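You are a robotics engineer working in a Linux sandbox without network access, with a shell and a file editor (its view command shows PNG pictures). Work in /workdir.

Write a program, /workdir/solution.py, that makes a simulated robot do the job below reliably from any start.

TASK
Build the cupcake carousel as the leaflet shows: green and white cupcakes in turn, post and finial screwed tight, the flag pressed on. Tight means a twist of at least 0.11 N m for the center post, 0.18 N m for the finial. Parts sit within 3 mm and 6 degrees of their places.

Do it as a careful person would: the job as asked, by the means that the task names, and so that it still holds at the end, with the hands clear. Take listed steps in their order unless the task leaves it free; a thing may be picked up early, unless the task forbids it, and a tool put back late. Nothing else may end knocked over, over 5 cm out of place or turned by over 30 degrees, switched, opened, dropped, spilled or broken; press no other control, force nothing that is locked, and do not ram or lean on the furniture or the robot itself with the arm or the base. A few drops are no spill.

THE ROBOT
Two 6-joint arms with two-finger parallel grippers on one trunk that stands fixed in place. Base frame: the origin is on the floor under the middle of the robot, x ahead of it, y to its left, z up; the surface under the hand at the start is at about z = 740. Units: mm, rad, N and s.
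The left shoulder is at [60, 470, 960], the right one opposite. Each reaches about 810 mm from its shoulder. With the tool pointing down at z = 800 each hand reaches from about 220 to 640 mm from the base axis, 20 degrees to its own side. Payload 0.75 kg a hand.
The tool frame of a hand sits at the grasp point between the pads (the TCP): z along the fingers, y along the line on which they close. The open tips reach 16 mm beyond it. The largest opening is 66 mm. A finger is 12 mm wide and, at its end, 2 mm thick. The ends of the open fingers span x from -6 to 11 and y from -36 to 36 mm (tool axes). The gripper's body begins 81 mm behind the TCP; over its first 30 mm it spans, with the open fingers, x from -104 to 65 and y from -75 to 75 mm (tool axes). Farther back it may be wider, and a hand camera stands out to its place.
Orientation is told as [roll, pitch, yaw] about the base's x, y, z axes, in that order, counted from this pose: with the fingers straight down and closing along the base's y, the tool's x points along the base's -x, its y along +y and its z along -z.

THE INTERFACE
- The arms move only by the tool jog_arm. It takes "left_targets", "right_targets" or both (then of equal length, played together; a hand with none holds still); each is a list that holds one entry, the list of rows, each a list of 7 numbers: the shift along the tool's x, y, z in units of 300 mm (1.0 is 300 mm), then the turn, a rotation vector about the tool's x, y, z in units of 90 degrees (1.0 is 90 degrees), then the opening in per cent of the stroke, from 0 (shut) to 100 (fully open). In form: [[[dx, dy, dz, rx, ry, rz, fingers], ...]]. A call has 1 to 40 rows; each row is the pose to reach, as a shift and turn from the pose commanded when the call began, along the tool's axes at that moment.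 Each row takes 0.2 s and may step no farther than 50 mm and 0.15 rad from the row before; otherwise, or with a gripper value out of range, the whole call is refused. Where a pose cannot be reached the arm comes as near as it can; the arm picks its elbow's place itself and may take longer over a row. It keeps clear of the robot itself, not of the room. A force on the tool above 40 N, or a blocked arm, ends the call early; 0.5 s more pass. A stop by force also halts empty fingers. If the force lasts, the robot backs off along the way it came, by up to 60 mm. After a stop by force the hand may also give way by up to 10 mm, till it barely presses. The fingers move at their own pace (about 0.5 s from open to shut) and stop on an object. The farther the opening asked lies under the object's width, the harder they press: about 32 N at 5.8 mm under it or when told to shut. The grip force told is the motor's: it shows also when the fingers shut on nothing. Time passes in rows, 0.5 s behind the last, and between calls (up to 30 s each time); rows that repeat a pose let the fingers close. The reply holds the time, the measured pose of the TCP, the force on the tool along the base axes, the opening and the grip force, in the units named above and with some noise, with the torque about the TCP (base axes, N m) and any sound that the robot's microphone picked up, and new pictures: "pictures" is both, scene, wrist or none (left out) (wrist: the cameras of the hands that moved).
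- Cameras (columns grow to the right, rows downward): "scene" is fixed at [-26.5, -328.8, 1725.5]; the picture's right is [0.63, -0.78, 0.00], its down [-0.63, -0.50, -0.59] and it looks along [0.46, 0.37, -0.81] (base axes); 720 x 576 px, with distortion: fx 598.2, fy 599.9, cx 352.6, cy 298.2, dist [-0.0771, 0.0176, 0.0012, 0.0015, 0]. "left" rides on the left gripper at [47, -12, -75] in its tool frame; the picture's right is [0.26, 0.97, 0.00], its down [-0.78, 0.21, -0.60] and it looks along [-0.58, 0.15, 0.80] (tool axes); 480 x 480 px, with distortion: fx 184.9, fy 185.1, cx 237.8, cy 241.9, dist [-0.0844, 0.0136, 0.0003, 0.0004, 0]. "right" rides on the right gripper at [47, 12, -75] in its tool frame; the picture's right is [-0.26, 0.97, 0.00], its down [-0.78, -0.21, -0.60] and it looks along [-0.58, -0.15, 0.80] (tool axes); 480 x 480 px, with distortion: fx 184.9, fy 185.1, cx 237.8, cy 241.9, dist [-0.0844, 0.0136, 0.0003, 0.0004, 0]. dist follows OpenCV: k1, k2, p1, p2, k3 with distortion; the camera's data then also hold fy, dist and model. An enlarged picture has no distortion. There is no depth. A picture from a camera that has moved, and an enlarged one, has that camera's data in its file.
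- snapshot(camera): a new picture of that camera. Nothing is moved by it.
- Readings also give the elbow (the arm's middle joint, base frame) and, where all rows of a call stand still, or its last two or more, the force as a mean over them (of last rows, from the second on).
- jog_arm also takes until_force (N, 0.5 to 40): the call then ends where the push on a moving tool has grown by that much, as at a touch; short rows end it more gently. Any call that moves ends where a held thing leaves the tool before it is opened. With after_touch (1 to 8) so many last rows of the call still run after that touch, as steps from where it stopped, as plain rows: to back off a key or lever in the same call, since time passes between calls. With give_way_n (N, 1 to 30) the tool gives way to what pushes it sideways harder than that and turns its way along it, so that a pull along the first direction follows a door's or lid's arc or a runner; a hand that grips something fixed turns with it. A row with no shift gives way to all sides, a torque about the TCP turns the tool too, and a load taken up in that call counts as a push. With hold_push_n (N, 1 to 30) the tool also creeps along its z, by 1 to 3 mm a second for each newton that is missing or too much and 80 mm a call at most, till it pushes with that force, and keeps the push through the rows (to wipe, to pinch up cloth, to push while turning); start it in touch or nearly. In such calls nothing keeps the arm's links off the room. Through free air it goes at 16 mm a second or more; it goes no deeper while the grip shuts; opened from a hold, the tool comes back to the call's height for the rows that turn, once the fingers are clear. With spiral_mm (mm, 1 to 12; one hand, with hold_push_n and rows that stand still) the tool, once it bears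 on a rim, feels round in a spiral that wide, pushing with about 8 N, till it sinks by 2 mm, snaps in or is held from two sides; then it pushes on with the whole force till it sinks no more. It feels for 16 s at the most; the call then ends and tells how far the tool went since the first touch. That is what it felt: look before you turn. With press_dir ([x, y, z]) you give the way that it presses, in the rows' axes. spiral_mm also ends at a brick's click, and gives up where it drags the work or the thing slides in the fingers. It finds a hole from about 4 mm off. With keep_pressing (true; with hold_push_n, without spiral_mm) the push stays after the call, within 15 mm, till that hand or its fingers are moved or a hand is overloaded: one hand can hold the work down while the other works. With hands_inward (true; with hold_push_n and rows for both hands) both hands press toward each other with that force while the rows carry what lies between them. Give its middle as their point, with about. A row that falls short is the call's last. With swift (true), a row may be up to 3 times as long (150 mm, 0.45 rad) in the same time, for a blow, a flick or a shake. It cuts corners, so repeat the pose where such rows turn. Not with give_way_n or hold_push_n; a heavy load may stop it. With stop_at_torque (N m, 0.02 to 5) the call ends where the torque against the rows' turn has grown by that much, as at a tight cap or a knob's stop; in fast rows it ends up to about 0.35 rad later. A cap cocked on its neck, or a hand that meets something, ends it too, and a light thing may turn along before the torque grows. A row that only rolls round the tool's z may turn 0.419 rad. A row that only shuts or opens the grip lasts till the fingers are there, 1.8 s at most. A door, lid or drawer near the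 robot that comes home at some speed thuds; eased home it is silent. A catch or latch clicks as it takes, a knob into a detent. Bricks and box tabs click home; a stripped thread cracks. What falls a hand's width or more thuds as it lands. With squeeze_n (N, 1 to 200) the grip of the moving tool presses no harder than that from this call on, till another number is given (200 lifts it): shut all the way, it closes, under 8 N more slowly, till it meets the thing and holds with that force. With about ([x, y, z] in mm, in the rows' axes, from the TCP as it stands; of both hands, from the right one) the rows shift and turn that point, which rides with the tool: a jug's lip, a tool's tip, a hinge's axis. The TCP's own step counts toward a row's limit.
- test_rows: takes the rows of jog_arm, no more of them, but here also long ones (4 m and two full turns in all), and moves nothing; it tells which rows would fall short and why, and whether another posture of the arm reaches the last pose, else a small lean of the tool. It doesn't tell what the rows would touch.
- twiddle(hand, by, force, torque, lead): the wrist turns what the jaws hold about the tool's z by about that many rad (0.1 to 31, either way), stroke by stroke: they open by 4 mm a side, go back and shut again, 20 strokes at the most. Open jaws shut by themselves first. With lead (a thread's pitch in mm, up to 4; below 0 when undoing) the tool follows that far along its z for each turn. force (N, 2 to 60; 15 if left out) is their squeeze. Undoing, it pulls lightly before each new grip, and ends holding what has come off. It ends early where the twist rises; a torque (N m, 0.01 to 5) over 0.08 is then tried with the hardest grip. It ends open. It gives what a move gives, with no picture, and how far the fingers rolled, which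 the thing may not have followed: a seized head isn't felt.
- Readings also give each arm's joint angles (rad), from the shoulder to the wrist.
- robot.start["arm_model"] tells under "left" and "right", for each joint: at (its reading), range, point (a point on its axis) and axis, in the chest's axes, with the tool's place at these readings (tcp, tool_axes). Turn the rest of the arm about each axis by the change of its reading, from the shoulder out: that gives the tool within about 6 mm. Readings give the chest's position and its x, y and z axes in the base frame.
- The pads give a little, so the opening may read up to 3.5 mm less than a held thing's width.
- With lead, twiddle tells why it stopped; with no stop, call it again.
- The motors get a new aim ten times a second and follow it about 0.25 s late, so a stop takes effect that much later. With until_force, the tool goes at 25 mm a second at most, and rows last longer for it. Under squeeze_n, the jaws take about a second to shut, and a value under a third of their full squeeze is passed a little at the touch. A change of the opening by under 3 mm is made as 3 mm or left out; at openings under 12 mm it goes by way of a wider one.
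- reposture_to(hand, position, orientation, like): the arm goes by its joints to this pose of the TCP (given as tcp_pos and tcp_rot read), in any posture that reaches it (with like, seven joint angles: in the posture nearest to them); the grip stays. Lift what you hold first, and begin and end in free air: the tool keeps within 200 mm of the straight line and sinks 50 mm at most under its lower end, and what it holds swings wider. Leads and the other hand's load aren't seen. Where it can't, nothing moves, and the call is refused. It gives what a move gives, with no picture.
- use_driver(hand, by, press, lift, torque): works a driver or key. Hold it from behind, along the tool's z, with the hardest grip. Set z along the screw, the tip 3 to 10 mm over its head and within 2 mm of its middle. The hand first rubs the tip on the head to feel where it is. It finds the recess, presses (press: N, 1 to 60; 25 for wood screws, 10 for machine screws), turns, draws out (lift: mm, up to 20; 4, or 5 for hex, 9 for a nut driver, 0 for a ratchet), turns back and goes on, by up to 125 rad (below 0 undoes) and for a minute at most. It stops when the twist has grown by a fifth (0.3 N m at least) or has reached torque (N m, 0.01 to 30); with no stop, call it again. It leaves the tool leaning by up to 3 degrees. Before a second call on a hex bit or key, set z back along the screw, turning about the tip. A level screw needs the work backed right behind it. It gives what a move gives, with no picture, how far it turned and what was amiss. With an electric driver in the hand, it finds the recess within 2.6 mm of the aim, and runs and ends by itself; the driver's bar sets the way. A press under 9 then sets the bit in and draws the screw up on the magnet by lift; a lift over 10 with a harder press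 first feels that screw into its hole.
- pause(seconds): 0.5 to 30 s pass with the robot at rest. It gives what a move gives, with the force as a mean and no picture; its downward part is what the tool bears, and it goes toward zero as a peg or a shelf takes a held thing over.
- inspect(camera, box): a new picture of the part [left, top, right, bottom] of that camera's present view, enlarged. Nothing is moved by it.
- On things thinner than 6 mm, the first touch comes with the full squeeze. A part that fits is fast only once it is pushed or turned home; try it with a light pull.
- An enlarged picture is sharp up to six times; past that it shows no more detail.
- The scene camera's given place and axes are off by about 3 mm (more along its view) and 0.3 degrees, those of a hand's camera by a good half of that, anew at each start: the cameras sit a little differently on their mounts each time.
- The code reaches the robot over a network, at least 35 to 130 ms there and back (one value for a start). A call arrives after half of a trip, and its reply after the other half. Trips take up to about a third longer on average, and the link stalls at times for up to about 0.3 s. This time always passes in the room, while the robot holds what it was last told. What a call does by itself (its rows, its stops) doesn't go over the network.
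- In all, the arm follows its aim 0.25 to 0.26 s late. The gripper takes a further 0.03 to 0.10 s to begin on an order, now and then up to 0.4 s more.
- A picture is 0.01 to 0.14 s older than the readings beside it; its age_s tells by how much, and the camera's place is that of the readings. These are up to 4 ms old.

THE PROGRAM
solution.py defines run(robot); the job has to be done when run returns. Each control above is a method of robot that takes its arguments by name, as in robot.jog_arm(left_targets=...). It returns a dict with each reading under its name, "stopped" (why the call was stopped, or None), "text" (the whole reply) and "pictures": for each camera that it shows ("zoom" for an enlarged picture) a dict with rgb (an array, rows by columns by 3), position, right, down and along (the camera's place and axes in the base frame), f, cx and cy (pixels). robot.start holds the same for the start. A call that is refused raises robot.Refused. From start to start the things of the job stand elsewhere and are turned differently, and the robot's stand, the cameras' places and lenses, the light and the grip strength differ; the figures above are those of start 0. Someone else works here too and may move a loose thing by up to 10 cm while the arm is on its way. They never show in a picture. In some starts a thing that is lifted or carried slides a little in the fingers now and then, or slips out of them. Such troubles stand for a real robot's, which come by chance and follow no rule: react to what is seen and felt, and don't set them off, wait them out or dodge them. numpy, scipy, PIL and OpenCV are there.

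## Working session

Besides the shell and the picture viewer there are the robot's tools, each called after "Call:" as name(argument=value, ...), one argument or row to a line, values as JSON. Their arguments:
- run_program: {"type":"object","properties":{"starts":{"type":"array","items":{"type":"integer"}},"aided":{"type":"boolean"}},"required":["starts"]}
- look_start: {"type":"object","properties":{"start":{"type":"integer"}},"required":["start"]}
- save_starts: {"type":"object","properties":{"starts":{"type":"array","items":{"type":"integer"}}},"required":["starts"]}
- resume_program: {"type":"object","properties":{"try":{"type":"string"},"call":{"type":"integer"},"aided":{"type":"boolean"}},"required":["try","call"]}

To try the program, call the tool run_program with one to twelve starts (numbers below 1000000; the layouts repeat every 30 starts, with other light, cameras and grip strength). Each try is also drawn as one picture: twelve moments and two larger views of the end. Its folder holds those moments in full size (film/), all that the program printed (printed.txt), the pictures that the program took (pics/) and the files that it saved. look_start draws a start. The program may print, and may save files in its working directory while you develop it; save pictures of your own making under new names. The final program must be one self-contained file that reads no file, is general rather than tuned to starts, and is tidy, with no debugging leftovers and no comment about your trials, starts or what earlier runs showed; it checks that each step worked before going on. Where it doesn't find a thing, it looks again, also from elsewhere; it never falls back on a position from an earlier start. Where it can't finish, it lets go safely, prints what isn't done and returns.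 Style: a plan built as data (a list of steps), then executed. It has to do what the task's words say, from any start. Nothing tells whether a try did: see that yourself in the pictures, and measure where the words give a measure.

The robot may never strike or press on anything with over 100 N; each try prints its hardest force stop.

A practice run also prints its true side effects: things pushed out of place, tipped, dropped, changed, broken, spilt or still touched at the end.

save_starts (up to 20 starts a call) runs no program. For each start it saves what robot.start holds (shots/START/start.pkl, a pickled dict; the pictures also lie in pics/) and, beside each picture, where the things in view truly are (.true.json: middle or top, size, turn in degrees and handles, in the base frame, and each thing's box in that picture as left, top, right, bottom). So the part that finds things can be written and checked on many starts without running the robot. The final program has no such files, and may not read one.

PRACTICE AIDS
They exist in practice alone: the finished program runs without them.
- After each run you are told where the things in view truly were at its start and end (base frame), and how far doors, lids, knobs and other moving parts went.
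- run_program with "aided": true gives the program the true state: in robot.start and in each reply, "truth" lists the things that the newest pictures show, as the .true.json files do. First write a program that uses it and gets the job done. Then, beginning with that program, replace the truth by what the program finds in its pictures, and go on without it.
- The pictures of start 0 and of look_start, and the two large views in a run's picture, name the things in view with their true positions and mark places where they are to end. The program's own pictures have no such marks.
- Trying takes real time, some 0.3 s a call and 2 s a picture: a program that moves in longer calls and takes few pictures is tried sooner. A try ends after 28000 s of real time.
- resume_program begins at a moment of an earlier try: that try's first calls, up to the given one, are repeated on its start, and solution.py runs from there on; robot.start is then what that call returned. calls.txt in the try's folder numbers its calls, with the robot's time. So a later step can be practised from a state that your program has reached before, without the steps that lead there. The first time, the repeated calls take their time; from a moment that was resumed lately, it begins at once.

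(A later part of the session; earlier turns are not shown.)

Call:
run_program(
  starts=[1,4,6,7],
  aided=true,
)

```text
start 1: the program ran to its end; ended at 22 s after 20 calls; force stops 0; side effects: none; picture: runs/003_start1/film.png
truly, at the start (base frame, mm): mirror drum middle [393.0, -438.0, 800.0], turned -4.0 degrees; mini cupcake middle [688.0, 207.0, 766.0], turned -174.0 degrees; mini cupcake middle [476.0, 348.0, 766.0], turned -16.0 degrees; mini cupcake middle [368.0, 277.0, 766.0], turned 134.0 degrees; mini cupcake middle [388.0, 172.0, 766.0], turned -165.0 degrees; mini cupcake middle [340.0, 387.0, 766.0], turned -75.0 degrees; mini cupcake middle [482.0, 229.0, 766.0], turned -93.0 degrees; twisted pole middle [590.0, 370.0, 810.0], turned -85.0 degrees; twisted pole middle [593.0, 330.0, 810.0], turned -85.0 degrees; twisted pole middle [597.0, 290.0, 810.0], turned -85.0 degrees; twisted pole middle [600.0, 250.0, 810.0], turned -85.0 degrees; twisted pole middle [604.0, 211.0, 810.0], turned -85.0 degrees; twisted pole middle [607.0, 171.0, 810.0], turned -85.0 degrees; striped canopy middle [589.0, -303.0, 774.0], turned 8.0 degrees; center post middle [376.0, -183.0, 842.0], turned -100.0 degrees; finial middle [308.0, -74.0, 754.0], turned -178.0 degrees
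truly, at the end (base frame, mm): mirror drum middle [393.0, -438.0, 800.0], turned -4.0 degrees; mini cupcake middle [688.0, 207.0, 766.0], turned -174.0 degrees; mini cupcake middle [476.0, 348.0, 766.0], turned -16.0 degrees; mini cupcake middle [368.0, 277.0, 766.0], turned 134.0 degrees; mini cupcake middle [388.0, 172.0, 766.0], turned -165.0 degrees; mini cupcake middle [340.0, 387.0, 766.0], turned -75.0 degrees; mini cupcake middle [482.0, 229.0, 766.0], turned -93.0 degrees; twisted pole middle [590.0, 370.0, 810.0], turned -85.0 degrees; twisted pole middle [593.0, 330.0, 810.0], turned -85.0 degrees; twisted pole middle [597.0, 290.0, 810.0], turned -85.0 degrees; twisted pole middle [600.0, 250.0, 810.0], turned -85.0 degrees; twisted pole middle [604.0, 211.0, 810.0], turned -85.0 degrees; twisted pole middle [607.0, 171.0, 810.0], turned -85.0 degrees; striped canopy middle [589.0, -303.0, 774.0], turned 8.0 degrees; center post middle [376.0, -183.0, 842.0], turned -100.0 degrees; finial middle [308.0, -74.0, 754.0], turned -178.0 degrees
   reach left 0 [-1.7 -2.5 -6.4] [-1.48 -0.17 -0.39] [-0.7, -2.1, -2.2] None
   reach right 0 [-1.5  4.9 -9. ] [2.22 0.15 0.04] [-1.4, 3.2, -2.2] None
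taken
base (np.float64(121.34722222222223), 490, 0)
   reach left 0 [-21.1  75.9  -0.5] [1.41 0.34 9.84] [-3.5, 3.8, -0.3] None
   reach left 1 [-21.1  75.9  -0.4] [1.41 0.34 9.84] [-1.9, 2.2, -0.1] None
   reach left 2 [-20.6  75.2   0. ] [1.33 0.26 9.84] [-3.4, 2.6, 0.0] None
   reach left 0 [-19.2  70.7  95.6] [ 0.78 -0.18  8.92] [0.5, -0.4, 0.5] None
   reach left 1 [-20.   68.5  87.7] [1.01 0.15 8.52] [1.1, -0.6, 1.6] None
   reach left 2 [-19.5  65.7  79.4] [1.09 0.23 8.12] [1.2, -1.6, -0.1] None
   reach left 0 [-0.8   0.69 -3.8 ] [ 0.67  0.2  -0.19] [4.4, -4.0, -1.1] None
   reach left 1 [-2.5   0.49 -4.9 ] [ 0.08  0.42 -0.2 ] [4.5, -5.1, -1.9] None
   reach left 2 [-1.3   1.99 -3.7 ] [ 0.49 -0.03 -0.05] [2.6, -2.3, -2.7] None
[2.88, 4.02, 1.68, 0.99, 3.38, 0.95, 1.25, 0.79, 0.58, 1.17, 1.09, 0.53, 0.72, 0.54, 1.43, 1.14, 0.72, 0.82, 0.69, 0.99]

start 4: the program ran to its end; ended at 23 s after 20 calls; force stops 0; side effects: none; picture: runs/003_start4/film.png
truly, at the start (base frame, mm): mirror drum middle [449.0, -434.0, 800.0], turned -173.0 degrees; mini cupcake middle [337.0, 180.0, 766.0], turned -123.0 degrees; mini cupcake middle [333.0, 22.0, 766.0], turned -105.0 degrees; mini cupcake middle [743.0, 456.0, 766.0], turned 87.0 degrees; mini cupcake middle [597.0, 240.0, 766.0], turned 125.0 degrees; mini cupcake middle [382.0, 275.0, 766.0], turned 20.0 degrees; mini cupcake middle [328.0, 350.0, 766.0], turned 39.0 degrees; twisted pole middle [531.0, 494.0, 810.0], turned -90.0 degrees; twisted pole middle [531.0, 454.0, 810.0], turned -90.0 degrees; twisted pole middle [531.0, 414.0, 810.0], turned -90.0 degrees; twisted pole middle [531.0, 374.0, 810.0], turned -90.0 degrees; twisted pole middle [531.0, 334.0, 810.0], turned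 -90.0 degrees; twisted pole middle [531.0, 294.0, 810.0], turned -90.0 degrees; striped canopy middle [521.0, -215.0, 774.0], turned 179.0 degrees; center post middle [329.0, -178.0, 842.0], turned -86.0 degrees; finial middle [287.0, -359.0, 754.0], turned -153.0 degrees
truly, at the end (base frame, mm): mirror drum middle [449.0, -434.0, 800.0], turned -173.0 degrees; mini cupcake middle [337.0, 180.0, 766.0], turned -123.0 degrees; mini cupcake middle [333.0, 22.0, 766.0], turned -105.0 degrees; mini cupcake middle [743.0, 456.0, 766.0], turned 87.0 degrees; mini cupcake middle [597.0, 240.0, 766.0], turned 125.0 degrees; mini cupcake middle [382.0, 275.0, 766.0], turned 20.0 degrees; mini cupcake middle [328.0, 350.0, 766.0], turned 39.0 degrees; twisted pole middle [531.0, 494.0, 810.0], turned -90.0 degrees; twisted pole middle [531.0, 454.0, 810.0], turned -90.0 degrees; twisted pole middle [531.0, 414.0, 810.0], turned -90.0 degrees; twisted pole middle [531.0, 374.0, 810.0], turned -90.0 degrees; twisted pole middle [531.0, 334.0, 810.0], turned -90.0 degrees; twisted pole middle [531.0, 294.0, 810.0], turned -90.0 degrees; striped canopy middle [521.0, -215.0, 774.0], turned 179.0 degrees; center post middle [329.0, -178.0, 842.0], turned -86.0 degrees; finial middle [287.0, -359.0, 754.0], turned -153.0 degrees
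   reach left 0 [-1.5 -3.7 -4.1] [-1.14  0.05  0.01] [-1.8, -2.1, -1.5] None
   reach right 0 [ -3.3   2.8 -10.8] [ 2.25 -0.26  0.15] [-2.3, 2.3, -2.4] None
taken
base (np.float64(128.59722222222223), 490, 40)
   reach left 0 [-13.8  41.6  -1.1] [1.5  0.11 5.4 ] [-4.0, 3.4, 0.8] None
   reach left 1 [-14.   40.7  -1.7] [1.42 0.03 5.4 ] [-1.9, 1.8, -0.3] None
   reach left 2 [-14.   40.6  -1.7] [1.33 0.1  5.29] [-2.6, 1.4, -0.6] None
   reach left 0 [-8.3 27.1 69.5] [ 0.3  -0.52  3.29] [0.0, -0.4, 0.6] None
   reach left 1 [-7.2 20.7 41.8] [ 0.69 -0.27  2.31] [0.6, -0.1, 1.1] None
   reach left 2 [-6.7 16.8 28.1] [ 0.2  -0.04  1.8 ] [2.1, -1.7, -0.1] None
   reach left 0 [-1.52  1.92 -8.4 ] [ 0.86  1.   -0.26] [3.8, -3.9, -2.0] None
   reach left 1 [-0.92 -1.18  0.6 ] [-0.32 -0.25 -0.  ] [3.7, -4.1, -1.6] None
   reach left 2 [-2.82  0.02 -0.3 ] [ 0.16  0.16 -0.38] [0.7, -2.3, -2.1] None
[3.15, 5.84, 1.32, 1.15, 3.12, 0.95, 0.51, 0.68, 0.63, 1.26, 0.86, 0.52, 0.65, 0.62, 1.37, 1.3, 0.58, 0.74, 0.59, 0.97]

start 6: the program ran to its end; ended at 24 s after 20 calls; force stops 0; side effects: none; picture: runs/003_start6/film.png
truly, at the start (base frame, mm): mirror drum middle [434.0, -328.0, 800.0], turned 68.0 degrees; mini cupcake middle [345.0, 312.0, 766.0], turned 157.0 degrees; mini cupcake middle [334.0, -36.0, 766.0], turned 169.0 degrees; mini cupcake middle [475.0, 396.0, 766.0], turned -72.0 degrees; mini cupcake middle [460.0, 216.0, 766.0], turned -22.0 degrees; mini cupcake middle [412.0, 320.0, 766.0], turned 22.0 degrees; mini cupcake middle [378.0, 424.0, 766.0], turned 171.0 degrees; twisted pole middle [638.0, 433.0, 810.0], turned -101.0 degrees; twisted pole middle [631.0, 393.0, 810.0], turned -101.0 degrees; twisted pole middle [624.0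, 354.0, 810.0], turned -101.0 degrees; twisted pole middle [616.0, 315.0, 810.0], turned -101.0 degrees; twisted pole middle [609.0, 275.0, 810.0], turned -101.0 degrees; twisted pole middle [601.0, 236.0, 810.0], turned -101.0 degrees; striped canopy middle [637.0, -238.0, 774.0], turned -2.0 degrees; center post middle [352.0, -126.0, 842.0], turned -95.0 degrees; finial middle [416.0, -214.0, 754.0], turned 137.0 degrees
truly, at the end (base frame, mm): mirror drum middle [434.0, -328.0, 800.0], turned 68.0 degrees; mini cupcake middle [345.0, 312.0, 766.0], turned 157.0 degrees; mini cupcake middle [334.0, -36.0, 766.0], turned 169.0 degrees; mini cupcake middle [475.0, 396.0, 766.0], turned -72.0 degrees; mini cupcake middle [460.0, 216.0, 766.0], turned -22.0 degrees; mini cupcake middle [412.0, 320.0, 766.0], turned 22.0 degrees; mini cupcake middle [378.0, 424.0, 766.0], turned 171.0 degrees; twisted pole middle [638.0, 433.0, 810.0], turned -101.0 degrees; twisted pole middle [631.0, 393.0, 810.0], turned -101.0 degrees; twisted pole middle [624.0, 354.0, 810.0], turned -101.0 degrees; twisted pole middle [616.0, 315.0, 810.0], turned -101.0 degrees; twisted pole middle [609.0, 275.0, 810.0], turned -101.0 degrees; twisted pole middle [601.0, 236.0, 810.0], turned -101.0 degrees; striped canopy middle [637.0, -238.0, 774.0], turned -2.0 degrees; center post middle [352.0, -126.0, 842.0], turned -95.0 degrees; finial middle [416.0, -214.0, 754.0], turned 137.0 degrees
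   reach left 0 [-4.5 -4.3 -1.5] [-1.09  0.37  0.12] [-2.3, -2.1, -2.1] None
   reach right 0 [-2.   4.5 -8.9] [2.29 0.06 0.04] [-1.4, 2.8, -1.0] None
taken
base (np.float64(140.08333333333334), 490, 50)
   reach left 0 [-7.7 32.5 -4.7] [ 1.08 -0.44  4.1 ] [-2.1, 1.8, 0.1] None
   reach left 1 [-8.7 33.  -7.2] [ 1.51 -0.13  4.04] [-1.8, 2.7, -0.2] None
   reach left 2 [-9.9 32.3 -9.3] [1.78 0.16 3.92] [-2.2, 1.1, 0.1] None
   reach left 0 [-1.2  4.7  4. ] [ 0.37 -0.12  0.32] [1.8, -2.1, -1.3] None
   reach left 1 [-1.6  3.7 -2.6] [0.12 0.12 0.21] [3.0, -1.4, -1.1] None
   reach left 2 [-1.7  3.6 -2.6] [0.12 0.12 0.21] [2.9, -2.4, -1.3] None
   reach left 0 [-4.38  2.15 -3.8 ] [ 0.11  0.62 -0.27] [2.3, -2.2, -2.8] None
   reach left 1 [-0.88 -0.15  1.2 ] [-0.04 -0.04 -0.36] [0.3, 0.8, -1.8] None
   reach left 2 [-0.28 -0.95  2.2 ] [-0.16 -0.16 -0.36] [-0.5, 2.2, -1.0] None
[2.38, 3.94, 1.7, 1.12, 4.57, 1.35, 0.93, 0.75, 0.79, 1.21, 0.69, 0.52, 1.11, 0.55, 1.33, 1.15, 0.71, 0.74, 0.59, 1.03]

start 7: the program ran to its end; ended at 23 s after 20 calls; force stops 0; side effects: none; picture: runs/003_start7/film.png
truly, at the start (base frame, mm): mirror drum middle [362.0, -332.0, 800.0], turned -47.0 degrees; mini cupcake middle [451.0, 474.0, 766.0], turned -71.0 degrees; mini cupcake middle [324.0, 608.0, 766.0], turned 90.0 degrees; mini cupcake middle [335.0, 438.0, 766.0], turned -140.0 degrees; mini cupcake middle [335.0, 83.0, 766.0], turned -60.0 degrees; mini cupcake middle [417.0, 583.0, 766.0], turned -33.0 degrees; mini cupcake middle [718.0, 446.0, 766.0], turned 64.0 degrees; twisted pole middle [548.0, 506.0, 810.0], turned -79.0 degrees; twisted pole middle [556.0, 466.0, 810.0], turned -79.0 degrees; twisted pole middle [564.0, 427.0, 810.0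], turned -79.0 degrees; twisted pole middle [571.0, 388.0, 810.0], turned -79.0 degrees; twisted pole middle [579.0, 349.0, 810.0], turned -79.0 degrees; twisted pole middle [587.0, 309.0, 810.0], turned -79.0 degrees; striped canopy middle [584.0, -227.0, 774.0], turned 122.0 degrees; center post middle [352.0, -39.0, 842.0], turned -98.0 degrees; finial middle [293.0, -122.0, 754.0], turned -143.0 degrees
truly, at the end (base frame, mm): mirror drum middle [362.0, -332.0, 800.0], turned -47.0 degrees; mini cupcake middle [451.0, 474.0, 766.0], turned -71.0 degrees; mini cupcake middle [324.0, 608.0, 766.0], turned 90.0 degrees; mini cupcake middle [335.0, 438.0, 766.0], turned -140.0 degrees; mini cupcake middle [335.0, 83.0, 766.0], turned -60.0 degrees; mini cupcake middle [417.0, 583.0, 766.0], turned -33.0 degrees; mini cupcake middle [718.0, 446.0, 766.0], turned 64.0 degrees; twisted pole middle [548.0, 506.0, 810.0], turned -79.0 degrees; twisted pole middle [556.0, 466.0, 810.0], turned -79.0 degrees; twisted pole middle [564.0, 427.0, 810.0], turned -79.0 degrees; twisted pole middle [571.0, 388.0, 810.0], turned -79.0 degrees; twisted pole middle [579.0, 349.0, 810.0], turned -79.0 degrees; twisted pole middle [587.0, 309.0, 810.0], turned -79.0 degrees; striped canopy middle [584.0, -227.0, 774.0], turned 122.0 degrees; center post middle [352.0, -39.0, 842.0], turned -98.0 degrees; finial middle [293.0, -122.0, 754.0], turned -143.0 degrees
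   reach left 0 [-2.3 -2.4 -8.1] [-1.24 -0.01 -0.17] [-0.7, -1.4, -3.0] None
   reach right 0 [ -1.1   4.6 -11.5] [ 2.33 -0.34  0.26] [-1.1, 3.5, -1.4] None
taken
base (np.float64(129.65277777777777), 490, 150)
   reach left 0 [ 5.3  5.6 -3.6] [1.36 0.49 0.44] [-6.9, 5.4, -2.1] None
   reach left 1 [ 3.1  0.8 -8.8] [0.8  0.4  0.04] [6.9, -4.9, 1.1] None
   reach left 2 [-0.2  0.7 -1.1] [ 0.09 -0.07 -0.07] [7.7, -5.3, 1.0] None
   reach left 0 [ 2.6 -1.9 14.9] [-0.87 -1.36 -0.01] [1.1, 0.2, 0.7] None
   reach left 1 [-2.7 -0.2 -3.1] [0.02 0.7  0.05] [-3.6, 2.9, 0.1] None
   reach left 2 [-1.1 -0.5 -3.2] [ 0.07  0.09 -0.07] [1.8, -1.0, -0.1] None
   reach left 0 [-0.81  0.82 -4.4 ] [0.26 0.52 0.22] [3.3, -2.7, -1.9] None
   reach left 1 [0.29 0.32 0.2 ] [ 0.25 -0.26 -0.05] [3.4, -1.7, -2.1] None
   reach left 2 [-1.51 -1.88  0.5 ] [-0.3   0.01 -0.27] [3.9, -3.3, -2.7] None
[2.4, 4.81, 1.53, 1.06, 3.52, 1.26, 1.09, 0.76, 0.58, 1.9, 0.77, 0.67, 0.66, 0.61, 1.95, 1.39, 0.94, 0.72, 0.57, 0.92]
```

```bash
cd /workdir; ls runs runs/*start1/ runs/*start1/pics; cat runs/*start1/printed.txt
```

```text
runs:
002_start0
003_start1
003_start4
003_start6
003_start7

runs/003_start1/:
calls.txt
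film
film.png
log.pkl
pics
printed.txt
solution.py

runs/003_start1/pics:
000_left.json
000_left.png
000_right.json
000_right.png
000_scene.json
000_scene.png
004_scene.json
004_scene.png
005_zoom.json
005_zoom.png
010_left.json
010_left.png
011_zoom.json
011_zoom.png
015_left.json
015_left.png
016_zoom.json
016_zoom.png
021_left.json
021_left.png
022_zoom.json
022_zoom.png
023_scene.json
023_scene.png
   reach left 0 [-1.7 -2.5 -6.4] [-1.48 -0.17 -0.39] [-0.7, -2.1, -2.2] None
   reach right 0 [-1.5  4.9 -9. ] [2.22 0.15 0.04] [-1.4, 3.2, -2.2] None
taken
base (np.float64(121.34722222222223), 490, 0)
   reach left 0 [-21.1  75.9  -0.5] [1.41 0.34 9.84] [-3.5, 3.8, -0.3] None
   reach left 1 [-21.1  75.9  -0.4] [1.41 0.34 9.84] [-1.9, 2.2, -0.1] None
   reach left 2 [-20.6  75.2   0. ] [1.33 0.26 9.84] [-3.4, 2.6, 0.0] None
   reach left 0 [-19.2  70.7  95.6] [ 0.78 -0.18  8.92] [0.5, -0.4, 0.5] None
   reach left 1 [-20.   68.5  87.7] [1.01 0.15 8.52] [1.1, -0.6, 1.6] None
   reach left 2 [-19.5  65.7  79.4] [1.09 0.23 8.12] [1.2, -1.6, -0.1] None
   reach left 0 [-0.8   0.69 -3.8 ] [ 0.67  0.2  -0.19] [4.4, -4.0, -1.1] None
   reach left 1 [-2.5   0.49 -4.9 ] [ 0.08  0.42 -0.2 ] [4.5, -5.1, -1.9] None
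   reach left 2 [-1.3   1.99 -3.7 ] [ 0.49 -0.03 -0.05] [2.6, -2.3, -2.7] None
[2.88, 4.02, 1.68, 0.99, 3.38, 0.95, 1.25, 0.79, 0.58, 1.17, 1.09, 0.53, 0.72, 0.54, 1.43, 1.14, 0.72, 0.82, 0.69, 0.99]
```

```bash
cd /workdir; cat > dev/mont.py <<'EOF'
import sys, cv2, numpy as np
def mont(files, cols, out='tmp/a.jpg', h=None):
    ims=[cv2.imread(f) if isinstance(f,str) else f for f in files]
    if h: ims=[cv2.resize(i,(int(i.shape[1]*h/i.shape[0]),h),interpolation=cv2.INTER_AREA) for i in ims]
    H=max(i.shape[0] for i in ims); W=max(i.shape[1] for i in ims)
    rows=(len(ims)+cols-1)//cols
    M=np.zeros((rows*H,cols*W,3),np.uint8)
    for k,i in enumerate(ims): M[k//cols*H:k//cols*H+i.shape[0],k%cols*W:k%cols*W+i.shape[1]]=i
    cv2.imwrite(out,M,[cv2.IMWRITE_JPEG_QUALITY,92])
if __name__=='__main__':
    mont(sys.argv[3:], int(sys.argv[1]), h=int(sys.argv[2]) or None)
EOF
python3 dev/mont.py 2 0 runs/003_start{1,4,6,7}/pics/005_zoom.png; cp tmp/a.jpg tmp/b.jpg; python3 dev/mont.py 3 0 runs/003_start7/pics/{010_left,015_left,021_left,011_zoom,016_zoom,022_zoom}.png
```

```text
(no output)
```

View /workdir/tmp/b.jpg

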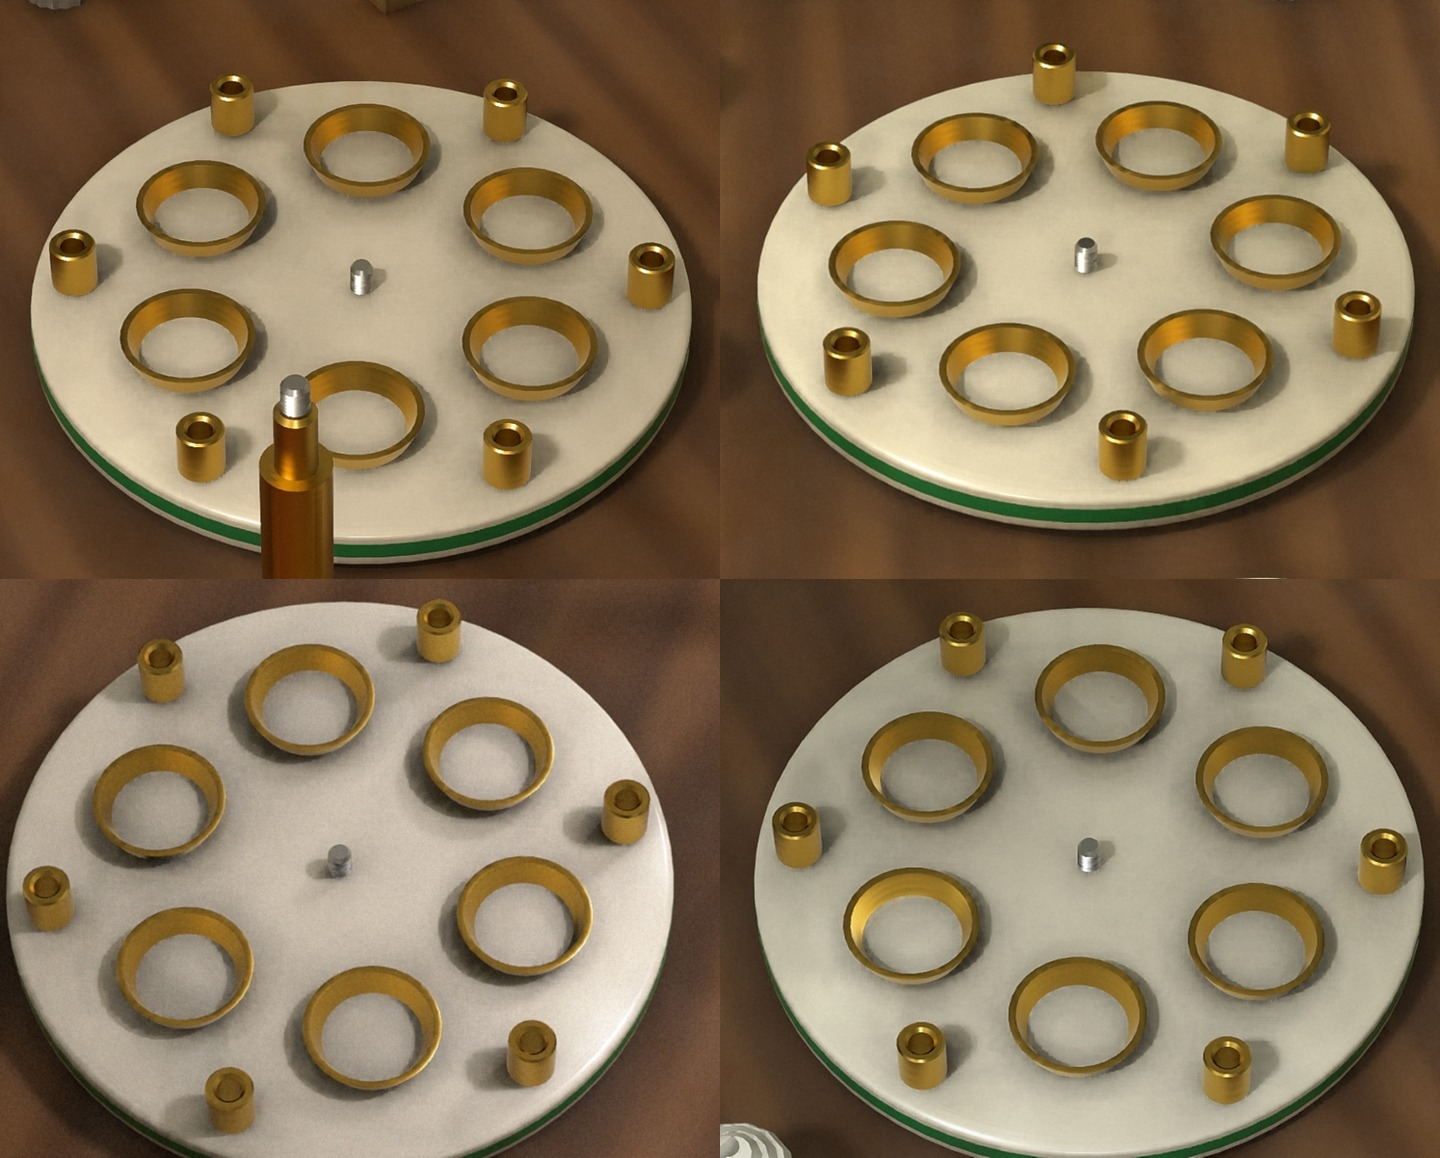

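View /workdir/tmp/a.jpg

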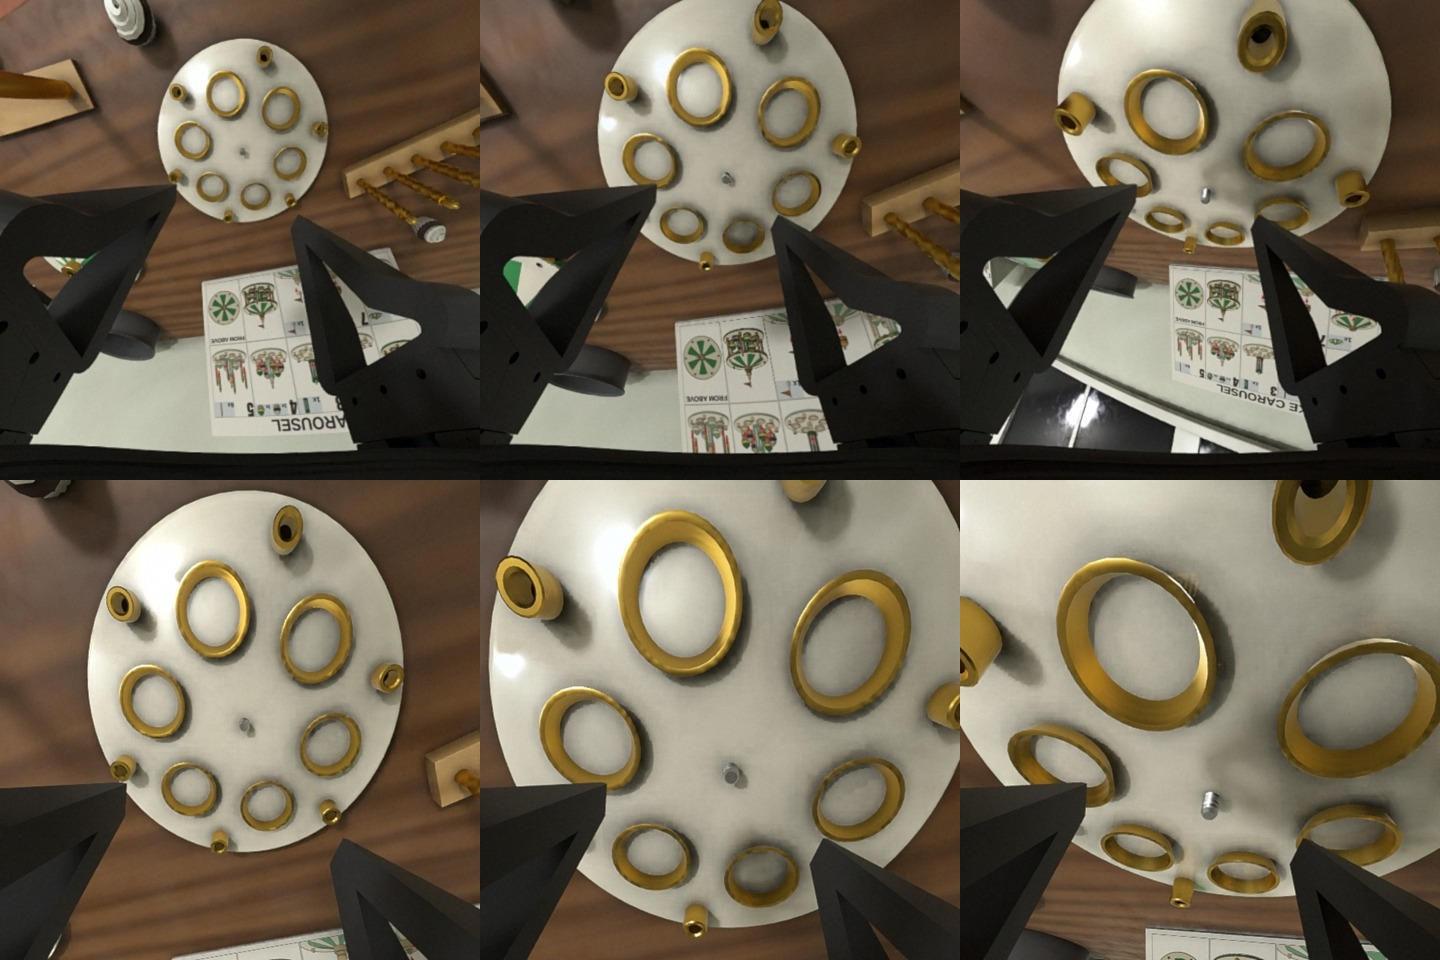

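```bash
cd /workdir; cat > tmp/col.py <<'EOF'
import pickle, numpy as np, cv2, json, sys
sys.path.insert(0,'dev')
from x_lib import *
def st(im,u,v,r=3):
    c=im[int(v)-r:int(v)+r+1,int(u)-r:int(u)+r+1].reshape(-1,3).astype(float)
    m=c.mean(0); return '%s sd%s u%.2f v%.2f'%(m.round(), c.std(0).round(1), np.log((m[0]+3)/(m[2]+3)), np.log((m[1]+3)/(m[0]+3)))
im=cv2.imread('runs/003_start1/pics/005_zoom.png')[...,::-1]
for n,(u,v) in dict(white=(400,260),shadow=(110,265),table=(620,100),ringin=(365,118),ringout=(365,192),sock=(200,465),post=(280,530),post2=(320,530),stud=(360,280),green=(420,548)).items(): print(n,st(im,u,v,2))
im=cv2.imread('runs/003_start6/pics/005_zoom.png')[...,::-1]
for n,(u,v) in dict(white=(400,260),shadow=(75,240),table=(620,50),ringin=(310,80),sock=(230,540)).items(): print(n,st(im,u,v,2))
im=cv2.imread('runs/002_start0/pics/006_zoom.png')[...,::-1]
for n,(u,v) in dict(wood=(290,340),woodside=(290,380),pole=(395,300),table=(350,500),cake=(200,500),green=(180,470),paper=(200,525),cream=(120,65),choc=(115,95),arm=(550,560),leaf=(550,60)).items(): print(n,st(im,u,v,2))
im=cv2.imread('runs/002_start0/pics/007_zoom.png')[...,::-1]
for n,(u,v) in dict(fin=(230,290),fin2=(240,335),fin3=(270,340),post=(345,300),postl=(315,300),postr=(372,300),table=(200,200)).items(): print(n,st(im,u,v,2))
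im=cv2.imread('runs/003_start7/pics/022_zoom.png')[...,::-1]
for n,(u,v) in dict(white=(280,120),ring=(120,180),fing=(50,380),table=(200,450),sock=(20,150)).items(): print(n,st(im,u,v,2))
EOF
python3 tmp/col.py; python3 -c "
import pickle
L=pickle.load(open('/workdir/runs/003_start7/log.pkl','rb'))
print(L[4]['rep']['text']); print(L[4]['rep'].keys()); print(L[7]['rep'].keys());print(L[8]['rep'].keys())
for l in L:
  for k,p in l['rep'].get('pictures',{}).items(): print(l['name'],k,p['rgb'].shape,p['f'],p['cx'],p['cy'],p['position'],p['age_s'])
"
```

```text
white [197. 181. 150.] sd[1.5 1.3 1.3] u0.27 v-0.08
shadow [107.  97.  77.] sd[2.8 3.  2.6] u0.32 v-0.09
table [85. 56. 32.] sd[1.3 1.6 1.5] u0.91 v-0.41
ringin [126.  92.  30.] sd[1.3 1.2 1.1] u1.37 v-0.30
ringout [139. 103.  43.] sd[2.6 2.3 1.3] u1.13 v-0.29
sock [121.  83.  24.] sd[5.9 5.1 2.7] u1.52 v-0.37
post [91. 41.  5.] sd[1.7 1.4 1.3] u2.46 v-0.76
post2 [97. 61. 15.] sd[6.8 7.4 5.3] u1.69 v-0.45
stud [235. 229. 219.] sd[24.6 28.8 35.1] u0.07 v-0.03
green [25. 67. 29.] sd[1.1 1.4 1.5] u-0.12 v0.92
white [206. 194. 177.] sd[2.4 2.4 2.8] u0.15 v-0.06
shadow [155. 143. 122.] sd[13.8 12.9 15.1] u0.23 v-0.07
table [83. 58. 41.] sd[2.8 2.4 2.6] u0.66 v-0.34
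ringin [133.  95.  31.] sd[3.  3.2 3.4] u1.38 v-0.32
sock [114.  83.  34.] sd[2.7 2.6 2.5] u1.14 v-0.30
wood [151. 112.  65.] sd[2.  2.2 1.8] u0.82 v-0.29
woodside [70. 48. 26.] sd[18.  15.3 10.7] u0.93 v-0.37
pole [83. 47.  8.] sd[5.1 4.  2.8] u2.10 v-0.54
table [93. 61. 38.] sd[2.1 1.3 1.7] u0.85 v-0.40
cake [135. 111.  54.] sd[7.8 7.  4.1] u0.89 v-0.19
green [ 50. 106.  39.] sd[ 7.6 10.   6.9] u0.22 v0.73
paper [88. 75. 60.] sd[4.7 4.  3.5] u0.38 v-0.15
cream [148. 134. 111.] sd[1.8 1.8 1.9] u0.28 v-0.10
choc [34. 25. 18.] sd[15.5 15.4 13.9] u0.56 v-0.27
arm [58. 52. 48.] sd[1.2 1.1 1.2] u0.17 v-0.09
leaf [195. 178. 158.] sd[1.6 1.8 1.6] u0.21 v-0.09
fin [227. 206. 130.] sd[ 9.6 18.2 29.5] u0.55 v-0.10
fin2 [205. 165.  81.] sd[25.4 28.3 29.7] u0.91 v-0.21
fin3 [77. 37.  5.] sd[8.1 6.2 3.7] u2.32 v-0.69
post [111.  56.  12.] sd[3.4 2.2 1.5] u2.01 v-0.67
postl [92. 48. 14.] sd[1.7 1.7 1.3] u1.73 v-0.63
postr [127.  74.  24.] sd[10.   7.   1.9] u1.58 v-0.53
table [110.  72.  49.] sd[1.1 1.1 1.1] u0.77 v-0.40
white [155. 151. 134.] sd[1.6 1.6 1.5] u0.14 v-0.02
ring [153. 112.  32.] sd[2.8 2.  1.6] u1.50 v-0.31
fing [25. 24. 20.] sd[4.9 4.6 3.6] u0.19 v-0.03
table [151. 148. 138.] sd[48.6 48.3 46.5] u0.09 v-0.02
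sock [155. 121.  44.] sd[1.8 1.8 1.4] u1.21 v-0.24
time_s: 13.1
left_tcp_pos: [495.3, 155.6, 952.4]
left_tcp_rot: [0.014, 0.021, -0.632]
left_wrist_force: [-6.9, 5.4, -2.1]
left_ft_torque: [-0.03, 0.0, 0.04]
left_finger_gap: 66.0
left_finger_force: 0.1
left_joint angles: [0.63, 0.714, 0.0, 0.845, -0.014, 1.606, -0.002]
left_elbow: [255.0, 328.0, 1148.1]
right_tcp_pos: [199.0, -696.8, 1038.8]
right_tcp_rot: [0.03, 0.026, -0.897]
right_wrist_force: [-1.8, 2.2, -2.0]
right_ft_torque: [-0.07, 0.0, 0.0]
right_finger_gap: 66.0
right_finger_force: 0.1
right_joint angles: [-1.04, -0.283, 0.0, 1.941, 0.026, 1.515, -0.145]
right_elbow: [45.9, -446.9, 1264.9]
left joints allow a turn about the tool's z of: [2.967, -2.967]
chest position: [-0.1, -0.0, 959.9]
chest axes: [[1.0, 0.0, 0.0], [0.0, 1.0, 0.0], [0.0, 0.0, 1.0]]
dict_keys(['stopped', 'text', 'time_s', 'left_tcp_pos', 'left_tcp_rot', 'left_wrist_force', 'left_ft_torque', 'left_finger_gap', 'left_finger_force', 'left_joint angles', 'left_elbow', 'right_tcp_pos', 'right_tcp_rot', 'right_wrist_force', 'right_ft_torque', 'right_finger_gap', 'right_finger_force', 'right_joint angles', 'right_elbow', "left joints allow a turn about the tool's z of", 'chest position', 'chest axes', 'truth', 'pictures'])
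dict_keys(['stopped', 'text', 'taken', 'truth', 'pictures'])
dict_keys(['stopped', 'text', '1.77 times; it has an f, cx and cy of its own', 'truth', 'pictures'])
snapshot scene (576, 720, 3) 545.6 352.6 298.2 [ 175.2 -486.9 1763.4] 0.071
inspect zoom (579, 720, 3) 3564.2 390.4 368.8 [ 175.2 -486.9 1763.4] 0.068
snapshot left (480, 480, 3) 184.9 237.8 241.9 [ 444.6  168.5 1030.7] 0.026
inspect zoom (480, 480, 3) 326.4 235.9 406.8 [ 444.6  168.5 1030.7] 0.033
snapshot left (480, 480, 3) 184.9 237.8 241.9 [444.  167.3 928.8] 0.035
inspect zoom (480, 480, 3) 326.4 235.9 406.8 [444.  167.3 928.8] 0.052
snapshot left (480, 480, 3) 184.9 237.8 241.9 [387.  208.8 860.1] 0.054
inspect zoom (480, 480, 3) 326.4 235.9 406.8 [387.  208.8 860.1] 0.028
snapshot scene (576, 720, 3) 545.6 352.6 298.2 [ 175.2 -486.9 1763.4] 0.077
```

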